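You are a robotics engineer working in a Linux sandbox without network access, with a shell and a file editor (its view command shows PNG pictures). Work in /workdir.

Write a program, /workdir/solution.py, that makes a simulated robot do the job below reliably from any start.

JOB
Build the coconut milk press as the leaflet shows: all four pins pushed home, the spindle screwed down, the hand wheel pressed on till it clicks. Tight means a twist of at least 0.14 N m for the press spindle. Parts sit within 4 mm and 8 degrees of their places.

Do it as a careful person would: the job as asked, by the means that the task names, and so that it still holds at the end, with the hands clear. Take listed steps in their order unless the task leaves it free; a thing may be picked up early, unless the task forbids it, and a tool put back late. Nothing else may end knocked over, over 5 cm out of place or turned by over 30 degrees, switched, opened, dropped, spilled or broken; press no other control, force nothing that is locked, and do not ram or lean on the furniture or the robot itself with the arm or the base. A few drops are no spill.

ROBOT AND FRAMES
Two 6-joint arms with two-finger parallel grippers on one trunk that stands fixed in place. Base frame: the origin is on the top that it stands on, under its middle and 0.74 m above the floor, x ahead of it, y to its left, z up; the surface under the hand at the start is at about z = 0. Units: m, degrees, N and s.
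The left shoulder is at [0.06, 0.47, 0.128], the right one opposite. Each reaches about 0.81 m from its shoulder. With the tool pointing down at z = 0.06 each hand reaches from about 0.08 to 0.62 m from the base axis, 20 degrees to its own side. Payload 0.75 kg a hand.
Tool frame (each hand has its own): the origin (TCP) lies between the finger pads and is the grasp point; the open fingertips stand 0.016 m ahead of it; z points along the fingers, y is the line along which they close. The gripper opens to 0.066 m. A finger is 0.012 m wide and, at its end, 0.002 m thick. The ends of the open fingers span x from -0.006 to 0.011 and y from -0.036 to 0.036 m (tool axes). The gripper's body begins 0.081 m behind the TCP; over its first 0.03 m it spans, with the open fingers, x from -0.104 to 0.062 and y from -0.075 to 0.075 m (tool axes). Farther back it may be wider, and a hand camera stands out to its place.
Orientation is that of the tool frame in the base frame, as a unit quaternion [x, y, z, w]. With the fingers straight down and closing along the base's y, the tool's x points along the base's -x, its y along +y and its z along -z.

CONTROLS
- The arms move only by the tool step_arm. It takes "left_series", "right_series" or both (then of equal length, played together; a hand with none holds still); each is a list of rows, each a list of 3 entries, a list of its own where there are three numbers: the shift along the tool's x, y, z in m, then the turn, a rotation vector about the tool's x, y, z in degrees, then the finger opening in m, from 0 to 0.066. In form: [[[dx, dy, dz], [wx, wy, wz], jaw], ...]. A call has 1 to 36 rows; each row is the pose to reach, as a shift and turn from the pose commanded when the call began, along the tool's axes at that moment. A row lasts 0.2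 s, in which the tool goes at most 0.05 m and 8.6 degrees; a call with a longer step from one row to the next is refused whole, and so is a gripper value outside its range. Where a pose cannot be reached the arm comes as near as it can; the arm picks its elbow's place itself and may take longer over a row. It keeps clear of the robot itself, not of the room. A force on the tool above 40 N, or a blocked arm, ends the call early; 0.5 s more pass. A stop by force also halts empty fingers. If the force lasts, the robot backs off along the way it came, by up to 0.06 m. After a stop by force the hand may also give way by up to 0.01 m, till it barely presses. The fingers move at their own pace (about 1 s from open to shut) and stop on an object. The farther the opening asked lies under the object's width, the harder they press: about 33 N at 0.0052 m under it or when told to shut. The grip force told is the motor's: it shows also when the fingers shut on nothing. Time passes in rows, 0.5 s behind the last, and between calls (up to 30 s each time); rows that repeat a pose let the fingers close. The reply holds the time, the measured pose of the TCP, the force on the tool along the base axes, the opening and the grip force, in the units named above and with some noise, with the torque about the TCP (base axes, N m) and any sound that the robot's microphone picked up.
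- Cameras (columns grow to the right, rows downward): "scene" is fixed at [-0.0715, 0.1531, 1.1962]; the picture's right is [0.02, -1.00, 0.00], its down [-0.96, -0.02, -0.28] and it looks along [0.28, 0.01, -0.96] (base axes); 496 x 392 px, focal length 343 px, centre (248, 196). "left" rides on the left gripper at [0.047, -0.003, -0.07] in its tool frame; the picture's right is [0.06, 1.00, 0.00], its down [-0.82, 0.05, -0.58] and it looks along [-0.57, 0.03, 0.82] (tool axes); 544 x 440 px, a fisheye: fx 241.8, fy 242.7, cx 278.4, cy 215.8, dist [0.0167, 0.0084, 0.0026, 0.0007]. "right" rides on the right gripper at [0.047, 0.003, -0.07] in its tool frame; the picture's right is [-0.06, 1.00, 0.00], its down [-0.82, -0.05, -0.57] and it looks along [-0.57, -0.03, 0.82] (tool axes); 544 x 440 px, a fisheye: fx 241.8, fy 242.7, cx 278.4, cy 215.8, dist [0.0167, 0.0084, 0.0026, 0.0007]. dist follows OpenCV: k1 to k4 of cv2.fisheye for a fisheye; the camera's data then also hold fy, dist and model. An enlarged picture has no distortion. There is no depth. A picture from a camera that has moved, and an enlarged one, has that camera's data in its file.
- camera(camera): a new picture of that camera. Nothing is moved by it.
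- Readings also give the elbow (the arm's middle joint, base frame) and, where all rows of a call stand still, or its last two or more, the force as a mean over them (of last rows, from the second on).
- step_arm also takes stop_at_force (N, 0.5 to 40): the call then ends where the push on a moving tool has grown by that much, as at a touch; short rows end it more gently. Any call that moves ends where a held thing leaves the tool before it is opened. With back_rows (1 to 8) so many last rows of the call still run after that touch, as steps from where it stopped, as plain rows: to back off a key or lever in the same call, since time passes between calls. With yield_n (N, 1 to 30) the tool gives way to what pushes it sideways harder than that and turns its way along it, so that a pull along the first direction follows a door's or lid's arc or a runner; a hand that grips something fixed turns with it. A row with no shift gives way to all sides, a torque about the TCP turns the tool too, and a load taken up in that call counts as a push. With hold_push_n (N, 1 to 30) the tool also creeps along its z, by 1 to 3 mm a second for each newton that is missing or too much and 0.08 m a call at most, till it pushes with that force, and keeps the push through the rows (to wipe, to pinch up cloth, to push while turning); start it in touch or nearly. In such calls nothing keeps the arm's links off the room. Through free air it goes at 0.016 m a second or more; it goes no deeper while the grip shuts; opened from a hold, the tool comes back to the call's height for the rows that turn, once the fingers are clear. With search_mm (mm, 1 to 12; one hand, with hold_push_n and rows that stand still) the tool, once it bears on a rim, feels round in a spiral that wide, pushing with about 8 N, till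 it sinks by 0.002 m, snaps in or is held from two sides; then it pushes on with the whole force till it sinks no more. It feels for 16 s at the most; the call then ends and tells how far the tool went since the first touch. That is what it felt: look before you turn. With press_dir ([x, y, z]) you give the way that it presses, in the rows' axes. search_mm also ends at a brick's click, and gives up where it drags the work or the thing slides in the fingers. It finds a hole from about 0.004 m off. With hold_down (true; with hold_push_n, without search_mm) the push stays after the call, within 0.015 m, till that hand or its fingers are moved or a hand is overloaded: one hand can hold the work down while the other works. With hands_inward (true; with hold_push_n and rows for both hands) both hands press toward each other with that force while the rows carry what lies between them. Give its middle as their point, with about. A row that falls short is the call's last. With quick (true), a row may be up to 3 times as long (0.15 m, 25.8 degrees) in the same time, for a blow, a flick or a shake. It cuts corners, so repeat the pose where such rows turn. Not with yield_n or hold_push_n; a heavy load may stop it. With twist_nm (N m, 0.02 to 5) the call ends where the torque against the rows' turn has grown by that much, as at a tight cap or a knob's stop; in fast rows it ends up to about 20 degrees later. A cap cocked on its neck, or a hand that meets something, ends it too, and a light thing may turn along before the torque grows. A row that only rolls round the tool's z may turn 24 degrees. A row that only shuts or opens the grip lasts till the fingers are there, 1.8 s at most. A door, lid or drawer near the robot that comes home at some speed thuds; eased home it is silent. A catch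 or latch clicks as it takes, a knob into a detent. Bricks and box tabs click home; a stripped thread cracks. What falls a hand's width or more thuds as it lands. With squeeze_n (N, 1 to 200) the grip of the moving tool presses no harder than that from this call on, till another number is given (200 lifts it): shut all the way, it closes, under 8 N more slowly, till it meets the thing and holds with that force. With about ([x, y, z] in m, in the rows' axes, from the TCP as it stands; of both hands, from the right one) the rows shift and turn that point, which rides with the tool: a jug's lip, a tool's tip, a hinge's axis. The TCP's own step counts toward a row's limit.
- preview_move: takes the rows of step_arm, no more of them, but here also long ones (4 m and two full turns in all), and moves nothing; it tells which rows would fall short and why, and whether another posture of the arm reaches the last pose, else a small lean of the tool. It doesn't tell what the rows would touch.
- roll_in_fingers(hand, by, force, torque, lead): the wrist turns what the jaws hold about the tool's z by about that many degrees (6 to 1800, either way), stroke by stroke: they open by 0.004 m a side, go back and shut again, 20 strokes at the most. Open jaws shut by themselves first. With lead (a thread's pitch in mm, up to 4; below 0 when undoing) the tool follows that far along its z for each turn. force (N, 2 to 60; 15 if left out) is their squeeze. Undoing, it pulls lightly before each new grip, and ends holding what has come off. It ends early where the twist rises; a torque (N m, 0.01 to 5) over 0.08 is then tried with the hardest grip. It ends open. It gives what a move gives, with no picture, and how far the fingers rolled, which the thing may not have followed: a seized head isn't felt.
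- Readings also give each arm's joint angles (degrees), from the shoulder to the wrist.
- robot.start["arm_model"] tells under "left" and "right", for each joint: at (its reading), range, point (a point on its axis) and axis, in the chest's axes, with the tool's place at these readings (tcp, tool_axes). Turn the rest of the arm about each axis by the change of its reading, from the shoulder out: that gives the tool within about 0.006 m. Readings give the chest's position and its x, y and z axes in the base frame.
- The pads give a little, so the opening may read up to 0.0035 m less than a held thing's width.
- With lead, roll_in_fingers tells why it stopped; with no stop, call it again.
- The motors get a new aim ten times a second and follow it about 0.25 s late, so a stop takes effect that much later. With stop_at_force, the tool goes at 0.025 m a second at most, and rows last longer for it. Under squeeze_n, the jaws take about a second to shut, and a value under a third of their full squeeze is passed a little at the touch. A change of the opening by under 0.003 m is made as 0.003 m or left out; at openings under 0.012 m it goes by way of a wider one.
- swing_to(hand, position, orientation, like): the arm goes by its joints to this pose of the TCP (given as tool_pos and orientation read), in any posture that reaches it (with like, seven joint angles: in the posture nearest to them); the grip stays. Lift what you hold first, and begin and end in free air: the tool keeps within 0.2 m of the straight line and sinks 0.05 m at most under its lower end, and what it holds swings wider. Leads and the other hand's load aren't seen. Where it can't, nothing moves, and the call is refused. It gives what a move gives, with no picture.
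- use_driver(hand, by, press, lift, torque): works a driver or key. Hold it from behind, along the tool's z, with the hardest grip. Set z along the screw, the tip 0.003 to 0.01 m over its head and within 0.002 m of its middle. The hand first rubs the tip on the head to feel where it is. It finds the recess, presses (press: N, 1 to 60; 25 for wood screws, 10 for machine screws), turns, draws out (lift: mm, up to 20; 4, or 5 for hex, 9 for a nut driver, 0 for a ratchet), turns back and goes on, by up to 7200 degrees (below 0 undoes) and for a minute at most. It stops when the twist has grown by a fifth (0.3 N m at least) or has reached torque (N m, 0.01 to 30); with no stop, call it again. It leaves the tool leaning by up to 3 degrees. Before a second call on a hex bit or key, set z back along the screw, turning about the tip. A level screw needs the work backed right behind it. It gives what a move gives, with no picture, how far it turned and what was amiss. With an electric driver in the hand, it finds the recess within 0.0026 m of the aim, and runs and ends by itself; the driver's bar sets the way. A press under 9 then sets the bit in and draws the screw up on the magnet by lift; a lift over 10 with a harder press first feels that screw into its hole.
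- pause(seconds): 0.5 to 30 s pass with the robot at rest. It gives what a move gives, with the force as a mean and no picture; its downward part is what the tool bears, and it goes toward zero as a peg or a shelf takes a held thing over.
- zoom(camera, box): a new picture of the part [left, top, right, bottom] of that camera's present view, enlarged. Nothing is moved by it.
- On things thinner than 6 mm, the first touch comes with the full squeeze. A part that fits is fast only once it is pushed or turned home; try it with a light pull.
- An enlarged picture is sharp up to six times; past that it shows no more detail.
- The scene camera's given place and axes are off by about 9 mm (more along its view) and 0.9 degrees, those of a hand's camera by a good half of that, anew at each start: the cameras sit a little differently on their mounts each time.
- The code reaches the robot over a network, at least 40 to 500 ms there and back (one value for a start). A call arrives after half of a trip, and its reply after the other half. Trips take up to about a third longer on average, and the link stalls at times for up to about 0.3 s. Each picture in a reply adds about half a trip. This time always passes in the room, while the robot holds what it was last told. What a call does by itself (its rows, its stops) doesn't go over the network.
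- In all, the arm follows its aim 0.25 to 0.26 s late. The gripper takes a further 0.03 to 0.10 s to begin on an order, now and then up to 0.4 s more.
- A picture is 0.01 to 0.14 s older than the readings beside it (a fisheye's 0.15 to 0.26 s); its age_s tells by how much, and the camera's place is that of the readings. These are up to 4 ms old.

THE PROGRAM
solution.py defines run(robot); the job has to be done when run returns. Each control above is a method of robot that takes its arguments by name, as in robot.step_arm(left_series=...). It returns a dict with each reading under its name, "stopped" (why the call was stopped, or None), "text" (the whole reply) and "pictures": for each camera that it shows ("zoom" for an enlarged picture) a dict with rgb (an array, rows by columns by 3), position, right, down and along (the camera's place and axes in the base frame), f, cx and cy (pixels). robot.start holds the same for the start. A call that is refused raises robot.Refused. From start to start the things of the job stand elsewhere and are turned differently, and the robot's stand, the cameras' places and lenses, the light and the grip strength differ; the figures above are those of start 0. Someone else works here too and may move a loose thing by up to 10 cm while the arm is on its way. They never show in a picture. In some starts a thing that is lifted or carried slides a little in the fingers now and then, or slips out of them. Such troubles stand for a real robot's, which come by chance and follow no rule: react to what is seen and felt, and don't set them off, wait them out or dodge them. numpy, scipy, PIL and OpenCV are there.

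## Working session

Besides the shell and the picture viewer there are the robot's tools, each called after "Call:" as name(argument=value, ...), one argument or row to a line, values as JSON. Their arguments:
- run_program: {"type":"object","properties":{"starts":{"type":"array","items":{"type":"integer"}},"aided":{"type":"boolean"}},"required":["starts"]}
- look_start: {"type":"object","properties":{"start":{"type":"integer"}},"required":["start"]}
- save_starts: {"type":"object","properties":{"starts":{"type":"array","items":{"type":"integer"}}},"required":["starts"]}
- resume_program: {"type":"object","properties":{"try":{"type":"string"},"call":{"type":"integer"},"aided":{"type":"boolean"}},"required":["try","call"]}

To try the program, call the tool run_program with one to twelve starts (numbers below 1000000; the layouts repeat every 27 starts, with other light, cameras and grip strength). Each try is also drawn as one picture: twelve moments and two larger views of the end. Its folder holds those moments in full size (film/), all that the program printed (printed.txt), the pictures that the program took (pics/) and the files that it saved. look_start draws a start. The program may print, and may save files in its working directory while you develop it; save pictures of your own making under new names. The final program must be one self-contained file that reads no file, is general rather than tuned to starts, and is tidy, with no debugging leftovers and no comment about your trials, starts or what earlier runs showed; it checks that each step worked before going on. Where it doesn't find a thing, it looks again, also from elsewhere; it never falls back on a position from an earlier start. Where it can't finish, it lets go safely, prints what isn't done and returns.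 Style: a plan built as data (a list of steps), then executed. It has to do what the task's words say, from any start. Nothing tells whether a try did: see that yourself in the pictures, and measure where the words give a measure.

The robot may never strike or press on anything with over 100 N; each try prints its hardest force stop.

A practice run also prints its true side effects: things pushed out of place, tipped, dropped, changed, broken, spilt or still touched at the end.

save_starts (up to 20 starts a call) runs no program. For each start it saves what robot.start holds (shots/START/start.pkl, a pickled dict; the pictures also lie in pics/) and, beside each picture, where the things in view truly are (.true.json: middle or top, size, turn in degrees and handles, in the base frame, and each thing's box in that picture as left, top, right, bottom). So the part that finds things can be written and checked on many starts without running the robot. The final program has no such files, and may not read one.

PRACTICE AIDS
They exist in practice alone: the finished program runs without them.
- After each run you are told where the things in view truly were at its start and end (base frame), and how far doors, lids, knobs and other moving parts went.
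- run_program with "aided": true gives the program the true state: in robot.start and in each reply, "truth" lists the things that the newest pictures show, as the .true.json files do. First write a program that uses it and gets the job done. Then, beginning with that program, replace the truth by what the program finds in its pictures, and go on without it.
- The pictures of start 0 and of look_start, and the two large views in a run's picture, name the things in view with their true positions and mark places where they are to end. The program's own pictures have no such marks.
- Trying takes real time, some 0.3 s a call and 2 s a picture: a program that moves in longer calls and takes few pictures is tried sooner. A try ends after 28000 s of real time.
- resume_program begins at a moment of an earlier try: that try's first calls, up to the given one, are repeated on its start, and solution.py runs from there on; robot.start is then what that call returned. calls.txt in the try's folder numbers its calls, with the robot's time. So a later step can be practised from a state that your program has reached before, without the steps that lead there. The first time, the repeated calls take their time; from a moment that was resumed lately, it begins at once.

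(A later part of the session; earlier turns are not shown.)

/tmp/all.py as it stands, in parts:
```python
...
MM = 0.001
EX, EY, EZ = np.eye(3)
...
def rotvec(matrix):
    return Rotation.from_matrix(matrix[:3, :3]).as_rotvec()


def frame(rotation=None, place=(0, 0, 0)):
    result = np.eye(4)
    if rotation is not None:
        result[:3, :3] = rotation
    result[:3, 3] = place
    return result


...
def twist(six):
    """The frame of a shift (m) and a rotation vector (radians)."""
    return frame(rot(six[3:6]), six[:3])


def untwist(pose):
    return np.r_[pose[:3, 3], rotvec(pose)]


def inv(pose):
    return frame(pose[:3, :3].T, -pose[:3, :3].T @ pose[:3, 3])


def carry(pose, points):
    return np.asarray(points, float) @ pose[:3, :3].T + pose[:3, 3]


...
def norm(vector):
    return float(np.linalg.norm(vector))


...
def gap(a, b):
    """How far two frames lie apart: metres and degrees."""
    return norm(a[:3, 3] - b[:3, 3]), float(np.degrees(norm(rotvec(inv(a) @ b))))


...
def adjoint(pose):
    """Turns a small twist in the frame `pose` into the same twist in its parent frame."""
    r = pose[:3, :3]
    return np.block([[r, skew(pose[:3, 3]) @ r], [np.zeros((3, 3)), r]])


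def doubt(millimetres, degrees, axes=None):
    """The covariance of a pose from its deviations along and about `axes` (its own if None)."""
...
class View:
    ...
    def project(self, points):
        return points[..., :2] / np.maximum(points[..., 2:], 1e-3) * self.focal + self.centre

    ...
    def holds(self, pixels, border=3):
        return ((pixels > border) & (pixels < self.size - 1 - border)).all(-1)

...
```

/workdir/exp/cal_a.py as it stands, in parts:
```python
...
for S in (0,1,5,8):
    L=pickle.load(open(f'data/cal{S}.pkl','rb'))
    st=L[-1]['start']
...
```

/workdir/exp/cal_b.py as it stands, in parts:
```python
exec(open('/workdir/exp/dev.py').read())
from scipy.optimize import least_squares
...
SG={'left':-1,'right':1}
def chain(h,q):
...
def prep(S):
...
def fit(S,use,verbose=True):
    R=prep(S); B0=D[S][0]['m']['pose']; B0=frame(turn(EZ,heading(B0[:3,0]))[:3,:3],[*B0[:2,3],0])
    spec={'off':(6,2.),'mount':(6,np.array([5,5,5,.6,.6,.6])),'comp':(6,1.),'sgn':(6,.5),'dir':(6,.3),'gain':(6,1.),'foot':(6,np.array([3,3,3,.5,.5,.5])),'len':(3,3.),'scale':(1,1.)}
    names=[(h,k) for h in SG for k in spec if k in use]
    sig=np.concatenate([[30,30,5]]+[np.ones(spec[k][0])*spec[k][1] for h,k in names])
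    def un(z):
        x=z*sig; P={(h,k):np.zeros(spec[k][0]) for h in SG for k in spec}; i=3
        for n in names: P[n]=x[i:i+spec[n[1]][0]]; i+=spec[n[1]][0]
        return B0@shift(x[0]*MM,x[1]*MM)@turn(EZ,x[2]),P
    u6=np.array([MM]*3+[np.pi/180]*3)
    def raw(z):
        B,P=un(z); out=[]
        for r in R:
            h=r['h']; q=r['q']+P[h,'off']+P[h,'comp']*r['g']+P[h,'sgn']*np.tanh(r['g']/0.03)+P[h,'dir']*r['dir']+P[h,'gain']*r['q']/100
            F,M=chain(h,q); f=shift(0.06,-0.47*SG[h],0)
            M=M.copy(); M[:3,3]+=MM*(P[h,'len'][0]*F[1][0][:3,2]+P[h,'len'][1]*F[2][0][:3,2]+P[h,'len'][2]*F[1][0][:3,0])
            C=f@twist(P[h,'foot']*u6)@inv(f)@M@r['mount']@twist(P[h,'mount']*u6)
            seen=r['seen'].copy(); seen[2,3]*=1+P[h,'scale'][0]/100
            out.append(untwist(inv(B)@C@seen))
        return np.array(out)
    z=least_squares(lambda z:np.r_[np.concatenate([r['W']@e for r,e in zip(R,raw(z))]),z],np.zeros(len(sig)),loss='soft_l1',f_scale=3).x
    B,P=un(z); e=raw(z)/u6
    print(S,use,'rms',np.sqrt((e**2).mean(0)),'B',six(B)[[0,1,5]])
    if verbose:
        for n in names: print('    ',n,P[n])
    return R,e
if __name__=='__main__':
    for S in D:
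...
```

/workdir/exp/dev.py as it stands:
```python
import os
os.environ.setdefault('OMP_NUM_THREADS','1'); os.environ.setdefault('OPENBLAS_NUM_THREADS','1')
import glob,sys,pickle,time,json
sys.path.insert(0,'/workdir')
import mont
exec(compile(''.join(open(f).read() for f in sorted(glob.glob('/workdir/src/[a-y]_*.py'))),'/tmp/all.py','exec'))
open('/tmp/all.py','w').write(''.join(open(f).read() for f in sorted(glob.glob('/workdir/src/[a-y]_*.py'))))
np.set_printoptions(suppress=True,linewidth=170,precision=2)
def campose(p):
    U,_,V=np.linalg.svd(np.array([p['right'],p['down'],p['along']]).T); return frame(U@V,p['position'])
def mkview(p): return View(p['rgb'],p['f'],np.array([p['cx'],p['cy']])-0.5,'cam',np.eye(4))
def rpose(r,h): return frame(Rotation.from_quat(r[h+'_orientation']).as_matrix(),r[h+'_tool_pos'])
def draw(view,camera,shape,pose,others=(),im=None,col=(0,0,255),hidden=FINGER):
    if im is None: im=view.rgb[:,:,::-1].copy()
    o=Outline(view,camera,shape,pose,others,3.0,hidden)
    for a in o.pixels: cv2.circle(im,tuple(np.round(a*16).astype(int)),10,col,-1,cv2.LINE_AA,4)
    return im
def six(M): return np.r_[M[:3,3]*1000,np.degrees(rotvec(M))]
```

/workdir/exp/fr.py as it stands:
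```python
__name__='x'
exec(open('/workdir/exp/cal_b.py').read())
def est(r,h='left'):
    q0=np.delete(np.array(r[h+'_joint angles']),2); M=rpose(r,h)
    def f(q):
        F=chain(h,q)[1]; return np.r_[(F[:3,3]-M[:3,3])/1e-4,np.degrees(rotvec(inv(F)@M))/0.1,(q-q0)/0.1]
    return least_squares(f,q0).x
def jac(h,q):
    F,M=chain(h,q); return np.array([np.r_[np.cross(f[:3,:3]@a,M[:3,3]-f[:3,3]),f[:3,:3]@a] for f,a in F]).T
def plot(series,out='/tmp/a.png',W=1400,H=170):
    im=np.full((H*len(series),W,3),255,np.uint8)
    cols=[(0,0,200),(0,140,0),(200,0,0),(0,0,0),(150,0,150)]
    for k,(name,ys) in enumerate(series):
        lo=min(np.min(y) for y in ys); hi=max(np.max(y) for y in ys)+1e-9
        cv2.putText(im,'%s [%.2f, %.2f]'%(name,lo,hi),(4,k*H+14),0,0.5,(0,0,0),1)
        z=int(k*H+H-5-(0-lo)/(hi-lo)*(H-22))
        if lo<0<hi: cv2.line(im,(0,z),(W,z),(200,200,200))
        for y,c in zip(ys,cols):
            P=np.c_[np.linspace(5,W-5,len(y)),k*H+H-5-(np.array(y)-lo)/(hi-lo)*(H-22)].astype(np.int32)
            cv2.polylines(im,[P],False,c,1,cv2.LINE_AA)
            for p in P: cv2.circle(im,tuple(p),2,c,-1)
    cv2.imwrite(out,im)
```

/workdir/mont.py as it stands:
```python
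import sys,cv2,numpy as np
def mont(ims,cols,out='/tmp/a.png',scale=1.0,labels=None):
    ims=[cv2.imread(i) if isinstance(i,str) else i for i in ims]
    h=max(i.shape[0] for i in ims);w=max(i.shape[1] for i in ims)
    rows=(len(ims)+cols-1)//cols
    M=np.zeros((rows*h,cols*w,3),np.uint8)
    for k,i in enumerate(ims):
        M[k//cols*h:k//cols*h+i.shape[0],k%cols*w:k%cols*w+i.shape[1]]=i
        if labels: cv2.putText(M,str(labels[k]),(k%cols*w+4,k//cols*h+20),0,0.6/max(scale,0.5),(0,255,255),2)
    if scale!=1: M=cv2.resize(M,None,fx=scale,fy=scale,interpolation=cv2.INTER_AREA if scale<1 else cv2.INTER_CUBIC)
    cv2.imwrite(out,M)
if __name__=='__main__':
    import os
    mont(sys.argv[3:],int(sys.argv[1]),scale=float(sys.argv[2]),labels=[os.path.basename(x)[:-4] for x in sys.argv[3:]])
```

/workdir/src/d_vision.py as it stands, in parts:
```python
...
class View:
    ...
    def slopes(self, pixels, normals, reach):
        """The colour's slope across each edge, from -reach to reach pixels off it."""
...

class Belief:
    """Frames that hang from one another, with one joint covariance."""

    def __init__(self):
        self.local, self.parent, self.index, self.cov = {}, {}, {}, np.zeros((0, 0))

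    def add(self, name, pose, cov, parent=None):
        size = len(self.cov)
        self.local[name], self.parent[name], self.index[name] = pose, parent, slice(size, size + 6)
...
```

View /tmp/a.png

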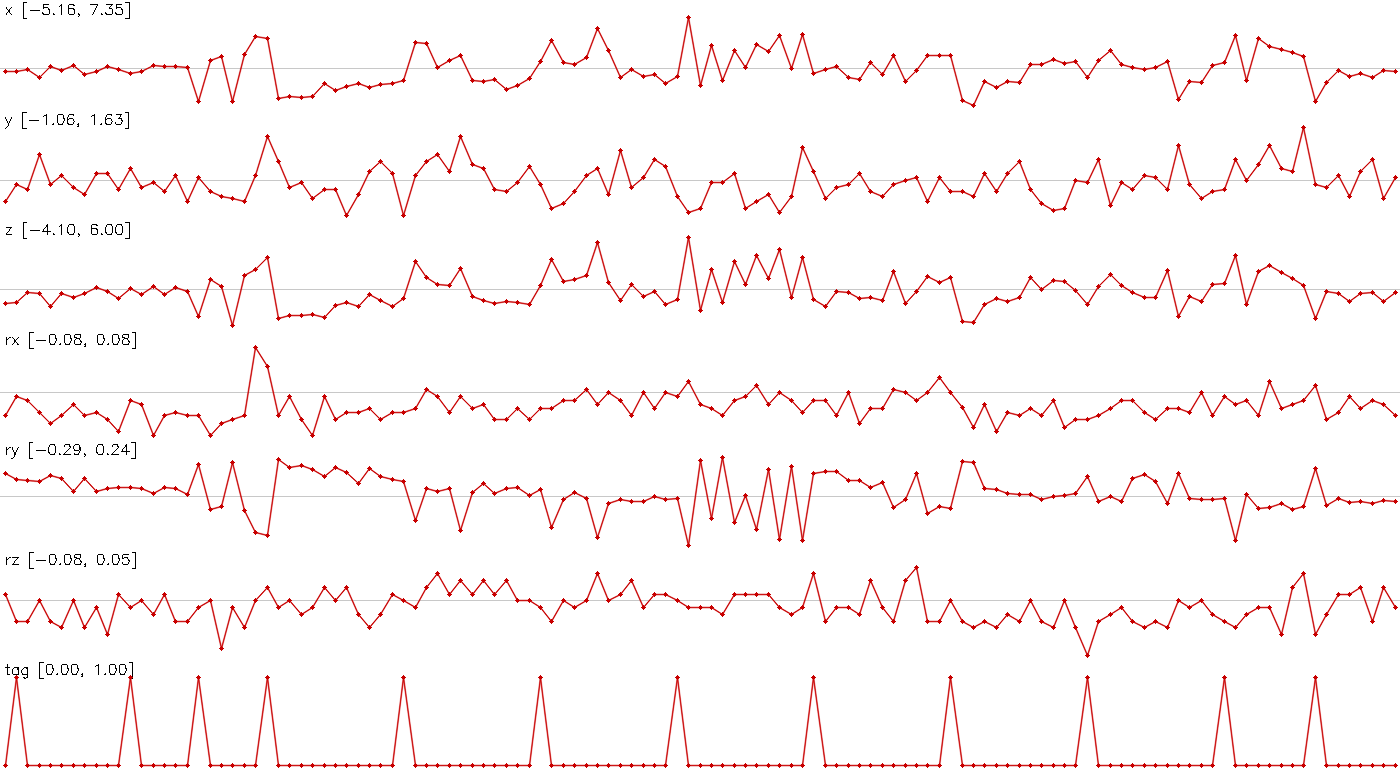

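```bash
cd /workdir
cat > /tmp/t.py <<'E'
exec(open('/workdir/exp/fr.py').read())
mx=0
for S in range(20):
    st=pickle.load(open(f'shots/{S}/start.pkl','rb'))
    for h in SG:
        q=np.delete(np.array(st[h+'_joint angles']),2); mx=max(mx,gap(chain(h,q)[1],rpose(st,h))[0])
    if S<6: print(S,st['chest position'],six(inv(rpose(st,'left'))@campose(st['pictures']['left'])),st['left_tool_pos'],st['right_tool_pos'])
print(mx, st['arm_model']['left']['joints'][1] if 'joints' in st['arm_model']['left'] else st['arm_model']['left'])
for S in D:
    R=prep(S); R=[r for r in R if r['dir'].any()]
    out=[]
    for j in range(6):
        e=np.array([r['cmd'][j]-r['q'][j] for r in R]); g=np.array([r['g'][j] for r in R]); d=np.array([r['dir'][j] for r in R])
        A=np.c_[g,d,d*abs(g)] if j in(1,2) else np.c_[g,d] if j in (3,4) else d[:,None]
        x=np.linalg.lstsq(A,e,rcond=None)[0]; out.append('%s sd %.2f'%(x,np.std(e-A@x)))
    print(S,' | '.join(out))
print(np.array([r['g'] for r in R]).min(0),np.array([r['g'] for r in R]).max(0))
E
python3 /tmp/t.py
```

```text
0 [-0.0002, -0.0001, 0.1281] [ 47.38  -3.52 -70.33 -27.93 -26.47  83.61] [0.2827, 0.3089, 0.3304] [0.3957, -0.4701, 0.2043]
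1 [0.0001, -0.0001, 0.128] [ 46.77  -3.48 -70.55 -28.06 -26.54  83.71] [0.3271, 0.2612, 0.2891] [0.396, -0.47, 0.2044]
2 [-0.0003, 0.0001, 0.1279] [ 46.72  -2.62 -70.33 -28.03 -26.48  83.65] [0.2758, 0.3151, 0.3528] [0.3956, -0.4704, 0.2044]
3 [-0.0, 0.0, 0.1282] [ 46.86  -2.65 -70.23 -28.07 -26.4   83.55] [0.3188, 0.3585, 0.3175] [0.3958, -0.4701, 0.2049]
4 [-0.0, -0.0003, 0.1281] [ 47.17  -3.42 -70.54 -27.98 -26.44  83.6 ] [0.3794, 0.4072, 0.3075] [0.2892, -0.0193, 0.2291]
5 [-0.0001, -0.0001, 0.128] [ 45.87  -2.75 -69.32 -28.14 -26.46  83.49] [0.2604, 0.3796, 0.3366] [0.3959, -0.4694, 0.2047]
0.0008300808563793937 {'at': [1.63, -12.59, 0.0, 92.46, -0.03, 100.51, 1.53], 'range': [[-175.0, 175.0], [-104.0, 70.0], [0.0, 0.0], [2.0, 178.0], [-175.0, 175.0], [-105.0, 126.0], [-175.0, 175.0]], 'point': [[0.06, 0.47, -0.048], [0.06, 0.47, 0.0], [0.06, 0.47, 0.0], [0.0528, 0.4702, 0.3058], [0.2496, 0.4646, 0.341], [0.348, 0.4618, 0.3585], [0.3473, 0.4619, 0.2538]], 'axis': [[0.0, 0.0, -1.0], [0.0284, 0.9996, 0.0], [0.0, 0.0, 0.0], [0.0284, 0.9996, 0.0], [-0.984, 0.028, -0.1757], [0.0283, 0.9996, 0.0006], [0.0068, -0.0008, 1.0]], 'slides': [False, False, False, False, False, False, False], 'tcp': [0.3467, 0.462, 0.1588], 'tool_axes': [[-1.0, 0.0009, 0.006], [0.0009, 1.0, 0.0008], [-0.006, 0.0008, -1.0]]}
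0 [0.12] sd 0.09 | [-0.16  0.71  0.04] sd 0.22 | [-0.13 -1.51  0.43] sd 0.20 | [-0.54  0.11] sd 0.18 | [-0.09  0.21] sd 0.16 | [0.2] sd 0.15
1 [0.09] sd 0.11 | [-0.19  0.16  0.11] sd 0.35 | [-0.08 -0.64  0.24] sd 0.29 | [-0.64  0.08] sd 0.12 | [-0.07  0.19] sd 0.20 | [0.12] sd 0.15
5 [0.09] sd 0.06 | [-0.21  0.3   0.11] sd 0.34 | [-0.06 -0.66  0.23] sd 0.20 | [-0.49  0.13] sd 0.11 | [-0.27  0.2 ] sd 0.14 | [0.21] sd 0.15
8 [0.13] sd 0.10 | [-0.16  0.63  0.05] sd 0.23 | [-0.11  2.08 -0.41] sd 0.23 | [-0.46  0.08] sd 0.13 | [0.14 0.19] sd 0.19 | [0.16] sd 0.18
[ 0.    0.64  3.84 -0.43 -0.14 -0.05] [0.   8.18 4.76 0.42 0.56 0.04]
```

```bash
cd /workdir && cat > exp/cal_c.py <<'E'
__name__='x'
src=open('/workdir/exp/cal_b.py').read().replace('    return R,e\n','    return R,e,P,B\n')
exec(src)
u6=np.array([MM]*3+[np.pi/180]*3)
out=[]; CAL={}
for S in D:
    R,e,P,B=fit(S,('off','mount','comp'),False)
    L=pickle.load(open(f'data/cal{S}.pkl','rb'))
    CAL[S]=(P,B)
    for x in L:
        if x['tag'] in('fingers','tip'):
            h=x['cam']; M=[r['mount'] for r in R if r['h']==h][0]@twist(P[h,'mount']*u6)
            out.append(dict(S=S,h=h,tag=x['tag'],pic=x['pic'],M=M,w=x['read'][h+'_width']))
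pickle.dump(out,open('data/fingers.pkl','wb')); pickle.dump(CAL,open('data/calpar.pkl','wb'))
E
python3 exp/cal_c.py
cat > exp/cal_d.py <<'E'
exec(open('/workdir/exp/dev.py').read())
from scipy.optimize import least_squares
from scipy import ndimage
F=pickle.load(open('data/fingers.pkl','rb'))
for f in F:
    f['v']=mkview(f['pic']); g=cv2.GaussianBlur(f['pic']['rgb'].astype(np.float32).max(2),(0,0),0.7)
    m=(g<68).astype(np.uint8); f['sd']=cv2.GaussianBlur(cv2.distanceTransform(1-m,cv2.DIST_L2,5)-cv2.distanceTransform(m,cv2.DIST_L2,5),(0,0),1)
keys=sorted({(f['S'],f['h']) for f in F})
p0=dict(x0=-6,x1=6,zt=16,t=2,x0b=-12,x1b=12,tb=14,y0=0,x0c=-14)
def edges(p):
    def ln(a,b,n): return np.linspace(a,b,n+2)[1:-1]
    y=p['y0']
    return np.vstack([ln([p['x0'],y,p['zt']],[p['x1'],y,p['zt']],6),ln([p['x0'],y,p['zt']],[p['x0b'],y,-20],12),ln([p['x1'],y,p['zt']],[p['x1'],p['t'],p['zt']],3),ln([p['x1'],p['t'],p['zt']],[p['x1b'],p['tb'],-20],12)])
def res(x,show=None):
    p=dict(zip(p0,x)); E=edges(p)*MM; r=[]; dm=x[len(p0):].reshape(-1,6)
    for k,f in enumerate(F):
        M=f['M']@twist(dm[keys.index((f['S'],f['h']))]*[MM*.5,MM*.5,MM,.002,.002,.008])
        P=np.vstack([(E+[0,f['w']/2,0])*[1,s,1] for s in(1,-1)]); u=f['v'].project(carry(inv(M),P))
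        ok=f['v'].holds(u); r.append(ndimage.map_coordinates(f['sd'],u[:,::-1].T,order=1,mode='nearest')*ok)
        if show is not None and k in show:
            im=f['pic']['rgb'][:,:,::-1].copy()
            for a in u: cv2.circle(im,tuple(np.round(a).astype(int)),2,(0,0,255),-1)
            show[k]=im
    return np.r_[np.concatenate(r),x[len(p0):]*3,(x[:len(p0)]-list(p0.values()))*0.01]
x=np.r_[list(p0.values()),np.zeros(6*len(keys))]
for fs in (10,3,1): x=least_squares(res,x,loss='cauchy',f_scale=fs,max_nfev=15,diff_step=None).x
print({k:round(v,2) for k,v in zip(p0,x)}); print(x[len(p0):].reshape(-1,6)*[.5,.5,1,.11,.11,.46]); print(np.median(abs(res(x)[res(x)!=0])))
show={k:None for k in(0,1,6,7,12,14)}; res(x,show); mont.mont(list(show.values()),3,scale=0.8)
E
python3 exp/cal_d.py
```

```text
0 ('off', 'mount', 'comp') rms [0.23 0.23 0.28 0.12 0.08 0.06] B [396.4  184.21  -0.62]
1 ('off', 'mount', 'comp') rms [0.28 0.28 0.28 0.15 0.18 0.05] B [388.35  84.17   0.15]
5 ('off', 'mount', 'comp') rms [0.25 0.31 0.31 0.09 0.13 0.04] B [396.54  84.02  -0.29]
8 ('off', 'mount', 'comp') rms [0.2  0.24 0.3  0.09 0.13 0.05] B [389.98  85.29   0.35]
{'x0': np.float64(-2.22), 'x1': np.float64(8.05), 'zt': np.float64(18.82), 't': np.float64(1.67), 'x0b': np.float64(-6.82), 'x1b': np.float64(16.26), 'tb': np.float64(17.62), 'y0': np.float64(0.35), 'x0c': np.float64(-14.0)}
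[[ 0.01  0.37  0.44  0.19  0.17 -0.12]
 [ 0.03  0.9  -0.17  0.08  0.12 -0.06]
 [-0.6   0.32  0.04  0.04  0.16 -0.68]
 [ 0.65  0.39 -1.09  0.    0.08 -0.12]
 [ 0.24 -0.24 -0.98  0.1   0.01 -0.18]
 [-0.16  0.49 -2.34  0.01 -0.06 -0.  ]
 [ 1.38 -0.45 -0.12  0.01  0.25 -0.38]
 [-0.02  0.5  -0.55 -0.25  0.14 -0.02]]
1.125481128692627
```

View /tmp/a.png

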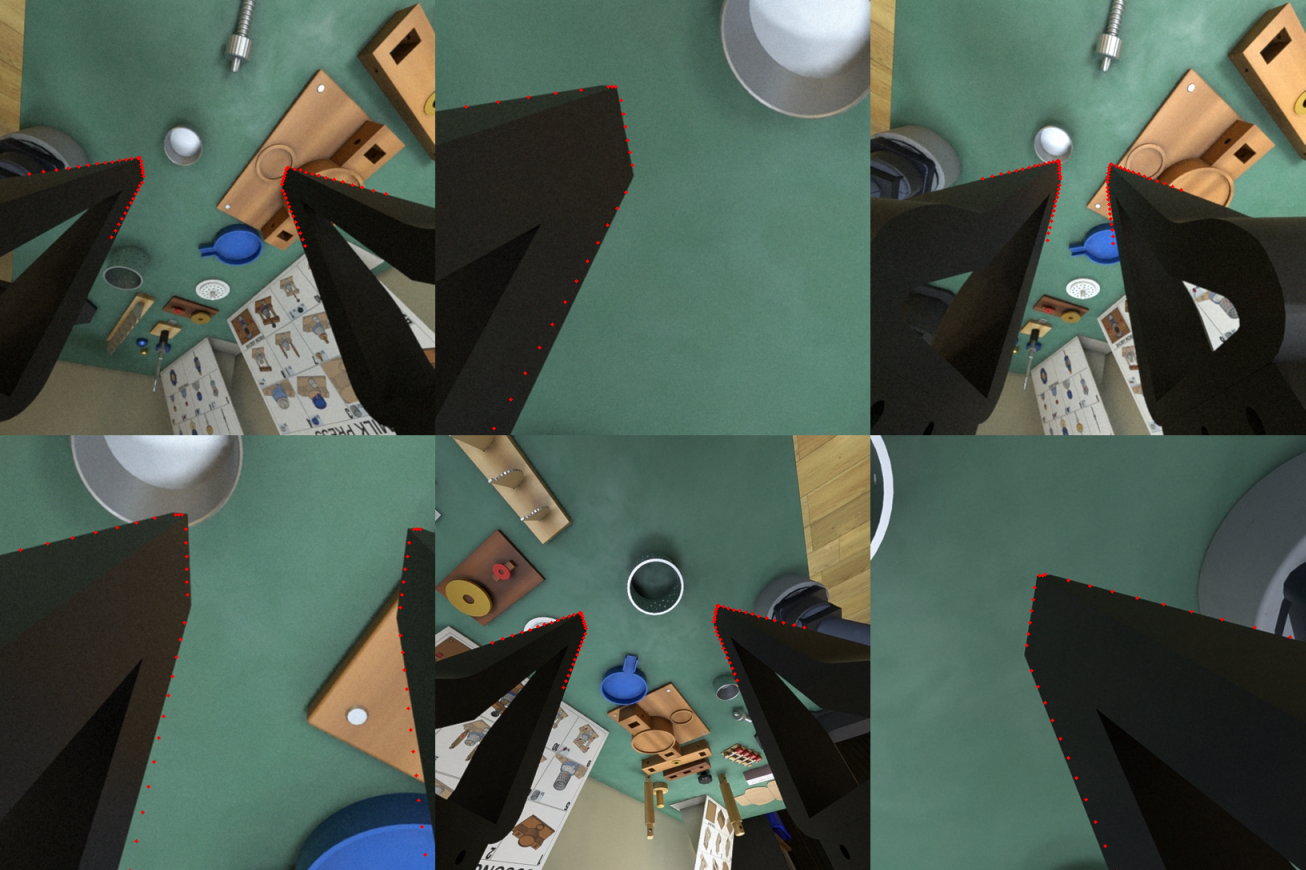

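```bash
cd /workdir && sed -i "s/x0c=-14)/yb=1)/; s/\[p\['x0b'\],y,-20\]/[p['x0b'],p['yb'],-20]/" exp/cal_d.py && python3 exp/cal_d.py | sed 's/np.float64//g'
cat >> exp/cal_d.py <<'E'
ims=[]
for k in (0,3,6,9):
    f=F[k]; im=cv2.convertScaleAbs(f['pic']['rgb'][:,:,::-1],alpha=2.2)
    ims.append(im)
mont.mont(ims,2,out='/tmp/b.png')
E
python3 exp/cal_d.py >/dev/null
```

```text
{'x0': (-1.54), 'x1': (8.53), 'zt': (17.63), 't': (1.55), 'x0b': (-14.76), 'x1b': (15.98), 'tb': (18.25), 'y0': (-0.04), 'yb': (3.72)}
[[ 0.38  0.08  0.66  0.03 -0.08 -0.1 ]
 [ 0.37  0.84 -0.26  0.01 -0.05 -0.12]
 [-0.54  0.39 -0.13  0.04  0.08 -0.57]
 [ 0.84  0.43 -1.21 -0.01 -0.02 -0.19]
 [ 0.13 -0.5  -0.78 -0.03  0.05 -0.11]
 [-0.06  0.46 -2.17  0.01 -0.06  0.06]
 [ 1.6  -0.26 -0.22  0.1   0.12 -0.28]
 [ 0.15  0.68 -0.33 -0.09  0.06 -0.08]]
0.7479465007781982
```

```bash
cd /workdir
python3 - <<'E'
s=open('src/d_vision.py').read()
s=s[:s.index('class Belief:')].rstrip()+'\n'
open('src/d_vision.py','w').write(s)
E
cat > src/e_arm.py <<'E'


# ---------------------------------------------------------------- the arms' joints (degrees)

SIDE = {'left': -1.0, 'right': 1.0}
OTHER = {'left': 'right', 'right': 'left'}
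LINKS = np.array([(0, 0, 0), (0, 0, 0), (0.05955, 0, 0.3), (0, 0, 0.3), (0, 0, 0), (0, 0, 0), (0, 0, 0.1998)])
ROLLS = np.array([True, False, False, True, False, True])
LOWEST, HIGHEST = np.array([-150, -85, 22, -165, 10, -168]), np.array([150, 66, 160, 165, 121, 168])
MASSES = np.array([0, 0.79, 0.32, 0.41, 0.115, 0.85])
CENTRES = np.array([(0, 0, 0), (0, 0, 0.2), (0, 0, 0.106), (0, 0, -0.05), (0, 0, 0.047), (0.01, 0, 0.11)])


def shoulder(hand):
    return np.array([0.06, -0.47 * SIDE[hand], 0.128])


def hinge(roll, degrees):
    """Rotations about z (a roll) or y, for any number of angles."""
    cos, sin = np.cos(np.radians(degrees)), np.sin(np.radians(degrees))
    i, j = (0, 1) if roll else (2, 0)
    result = np.tile(np.eye(4), np.shape(degrees) + (1, 1))
    result[..., i, i], result[..., j, j], result[..., j, i], result[..., i, j] = cos, cos, sin, -sin
    return result


def chain(hand, q):
    """The frames of the six links and of the tool, for any number of postures."""
    frames = [frame(None, shoulder(hand))]
    for k, roll in enumerate(ROLLS):
        link = hinge(roll, q[..., k] * (SIDE[hand] if roll else 1))
        link[..., :3, 3] = LINKS[k]
        frames.append(frames[-1] @ link)
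    return np.stack(frames[1:] + [frames[-1] @ frame(None, LINKS[6])], -3)


def tool_at(hand, q):
    return chain(hand, q)[..., 6, :, :]


def posture(hand, tool):
    """The elbow-up postures that reach the tool poses; NaN where there is none."""
    side, upper, fore = SIDE[hand], norm(LINKS[2]), norm(LINKS[3])
    wrist = tool[..., :3, 3] - LINKS[6, 2] * tool[..., :3, 2] - shoulder(hand)
    reach = np.linalg.norm(wrist, axis=-1)
    waist = np.degrees(np.arctan2(wrist[..., 1], wrist[..., 0]))
    with np.errstate(invalid='ignore'):
        lean = np.arccos(wrist[..., 2] / reach)
        first = np.degrees(lean - np.arccos((upper ** 2 + reach ** 2 - fore ** 2) / (2 * upper * reach))
                           - np.arctan2(LINKS[2, 0], LINKS[2, 2]))
        second = np.degrees(lean + np.arccos((fore ** 2 + reach ** 2 - upper ** 2) / (2 * fore * reach)))
    w = np.swapaxes(hinge(True, waist) @ hinge(False, second), -1, -2)[..., :3, :3] @ tool[..., :3, :3]
    rest = np.degrees([side * np.arctan2(w[..., 1, 2], w[..., 0, 2]), np.arccos(np.clip(w[..., 2, 2], -1, 1)),
                       side * np.arctan2(w[..., 2, 1], -w[..., 2, 0])])
    return np.stack([side * waist, first, second - first, *rest], -1)


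def leeway(q):
    """How many degrees the postures stay inside the joints' useful range."""
    return np.nan_to_num(np.minimum(q - LOWEST, HIGHEST - q).min(-1), nan=-99.0)


def joint_axes(hand, frames):
    return np.where(ROLLS[:, None], SIDE[hand] * frames[:6, :3, 2], frames[:6, :3, 1])


def levers(hand, q):
    """The tool's shift and turn in the base frame for a radian of each joint."""
    frames = chain(hand, q)
    axes = joint_axes(hand, frames)
    return np.c_[np.cross(axes, frames[6, :3, 3] - frames[:6, :3, 3]), axes].T


def weight_torque(hand, q):
    frames = chain(hand, q)
    centres = np.einsum('kij,kj->ki', frames[:6, :3, :3], CENTRES) + frames[:6, :3, 3]
    beyond = np.triu(np.ones((6, 6))) * MASSES
    moment = beyond @ centres - beyond.sum(1, keepdims=True) * frames[:6, :3, 3]
    return (np.cross(moment, -9.81 * EZ) * joint_axes(hand, frames)).sum(1)


def read_tool(reply, hand):
    return frame(Rotation.from_quat(reply[hand + '_orientation']).as_matrix(), reply[hand + '_tool_pos'])


def read_joints(reply, hand):
    """The joint readings, refined by the finer reading of the tool's place."""
    q, tool = np.delete(np.array(reply[hand + '_joint angles'], float), 2), read_tool(reply, hand)
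    now = tool_at(hand, q)
    trust = np.r_[np.full(3, 1 / (0.06 * MM)), np.full(3, 1 / np.radians(0.05))]
    miss = np.r_[tool[:3, 3] - now[:3, 3], rotvec(tool[:3, :3] @ now[:3, :3].T)] * trust
    slope = np.radians(levers(hand, q)) * trust[:, None]
    return q + np.linalg.solve(slope.T @ slope + np.eye(6) / 0.05 ** 2, slope.T @ miss)


def read_camera(picture):
    u, _, v = np.linalg.svd(np.array([picture['right'], picture['down'], picture['along']], float).T)
    return frame(u @ v, picture['position'])


# ---------------------------------------------------------------- what is believed, and how surely

JOINT_DOUBT = np.array([1.4, 0.7, 0.7, 3.2, 2.0, 2.8])
GIVE, GIVE_DOUBT = np.array([0, 0, -0.07, 0.15, 0.1, 0]), np.array([0.01, 0.04, 0.06, 0.2, 0.2, 0.1])
SLACK = doubt(0.3, 0.07)


class Belief:
    """A Kalman filter over the arms' errors and over frames that hang from one another."""

    def __init__(self):
        self.value, self.parent, self.index, self.cov = {}, {}, {}, np.zeros((0, 0))
        self.readings, self.wrists = {}, {}

    def put(self, name, value, cov, parent=None):
        if name not in self.index:
            self.index[name] = slice(len(self.cov), len(self.cov) + 6)
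            self.cov = np.pad(self.cov, (0, 6))
        part = self.index[name]
        self.value[name], self.parent[name] = value, parent
        self.cov[part], self.cov[:, part] = 0, 0
        self.cov[part, part] = cov

    def doubt_arm(self, hand):
        """Starts afresh on an arm's errors, from the best values so far."""
        self.put((hand, 'offset'), self.value.get((hand, 'offset'), np.zeros(6)), np.diag(JOINT_DOUBT ** 2))
        self.put((hand, 'give'), GIVE.copy(), np.diag(GIVE_DOUBT ** 2))
        self.put(hand, np.eye(4), SLACK)
        self.wrists.pop(hand, None)

    def read(self, hand, q):
        """Takes in new readings; what the arm's model leaves over fades as the arm moves on."""
        kept = np.exp(-norm(q - self.readings.get(hand, q)) / 40)
        part = self.index[hand]
        self.cov[part] *= kept
        self.cov[:, part] *= kept
        self.cov[part, part] += (1 - kept ** 2) * SLACK
        self.value[hand], self.readings[hand] = twist(untwist(self.value[hand]) * kept), q
        self.wrists.pop(hand, None)

    def error(self, hand, q):
        return self.value[hand, 'offset'] + self.value[hand, 'give'] * weight_torque(hand, q)

    def wrist(self, hand):
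        """The arm's true joints, the tool pose that they give and its slopes."""
        if hand not in self.wrists:
            q = self.readings[hand] + self.error(hand, self.readings[hand])
            tool = tool_at(hand, q)
            slope = adjoint(frame(tool[:3, :3].T)) @ np.radians(levers(hand, q))
            self.wrists[hand] = q, tool, slope, weight_torque(hand, q)
        return self.wrists[hand]

    def pose(self, name):
        if name is None:
            return np.eye(4)
        return (self.wrist(name)[1] if name in SIDE else self.pose(self.parent[name])) @ self.value[name]

    def jacobian(self, name):
        result = np.zeros((6, len(self.cov)))
        if name in SIDE:
            slope, torque = self.wrist(name)[2:]
            result[:, self.index[name, 'offset']], result[:, self.index[name, 'give']] = slope, slope * torque
        elif name is not None:
            result = adjoint(inv(self.value[name])) @ self.jacobian(self.parent[name])
        if name is not None:
            result[:, self.index[name]] += np.eye(6)
        return result

    def between(self, name, other):
        """How the twist of one frame, seen from another, follows the state."""
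        return self.jacobian(name) - adjoint(inv(self.pose(name)) @ self.pose(other)) @ self.jacobian(other)

    def spread(self, name, other=None):
        link = self.between(name, other)
        return link @ self.cov @ link.T

    def hang(self, name, parent):
        """From now on the frame moves with another parent."""
        link, part = self.between(name, parent), self.index[name]
        self.value[name], self.parent[name] = inv(self.pose(parent)) @ self.pose(name), parent
        row = link @ self.cov
        self.cov[part], self.cov[:, part] = row, row.T
        self.cov[part, part] = row @ link.T

    def loosen(self, name, cov):
        self.cov[self.index[name], self.index[name]] += cov

    def take(self, name, camera, found, noise):
        """Takes in a match of the frame, made with the prior spread(name, camera) + noise."""
        link = self.between(name, camera)
        before = link @ self.cov @ link.T + noise
        gain = np.linalg.solve(before, link @ self.cov).T
        step = gain @ untwist(inv(self.pose(name)) @ found.pose)
        self.cov = self.cov - gain @ (before - np.linalg.inv(np.linalg.inv(before) + found.information)) @ gain.T
        self.cov = (self.cov + self.cov.T) / 2
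        for key, part in self.index.items():
            value = self.value[key]
            self.value[key] = value + step[part] if value.ndim == 1 else value @ twist(step[part])
        self.wrists.clear()
E
cat > /tmp/t.py <<'E'
exec(open('/workdir/exp/dev.py').read())
q=np.array([[30,10,80,20,70,-40],[-20,-30,120,-100,30,90.]])
for h in SIDE: print(posture(h,tool_at(h,q)),weight_torque(h,q[0]))
t=time.time()
for i in range(100): chain('left',q[0])
print((time.time()-t)*10,'ms')
t=time.time()
for i in range(100): weight_torque('left',q[0])
print((time.time()-t)*10,'ms')
__name__='x'
ns={'__name__':'x'}; exec(open('/workdir/exp/cal_b.py').read(),ns); print(ns['grav']('right',q[0]),gap(ns['chain']('right',q[0])[1],tool_at('right',q[0])))
E
python3 /tmp/t.py
```

```text
[[  30.   10.   80.   20.   70.  -40.]
 [ -20.  -30.  120. -100.   30.   90.]] [ 0.    6.56  4.45 -0.27  0.26 -0.  ]
[[  30.   10.   80.   20.   70.  -40.]
 [ -20.  -30.  120. -100.   30.   90.]] [ 0.    6.56  4.45 -0.27  0.26 -0.  ]
0.05989789962768555 ms
0.09681463241577148 ms
[ 0.    6.56  4.45 -0.27  0.26 -0.  ] (0.0, 0.0)
```

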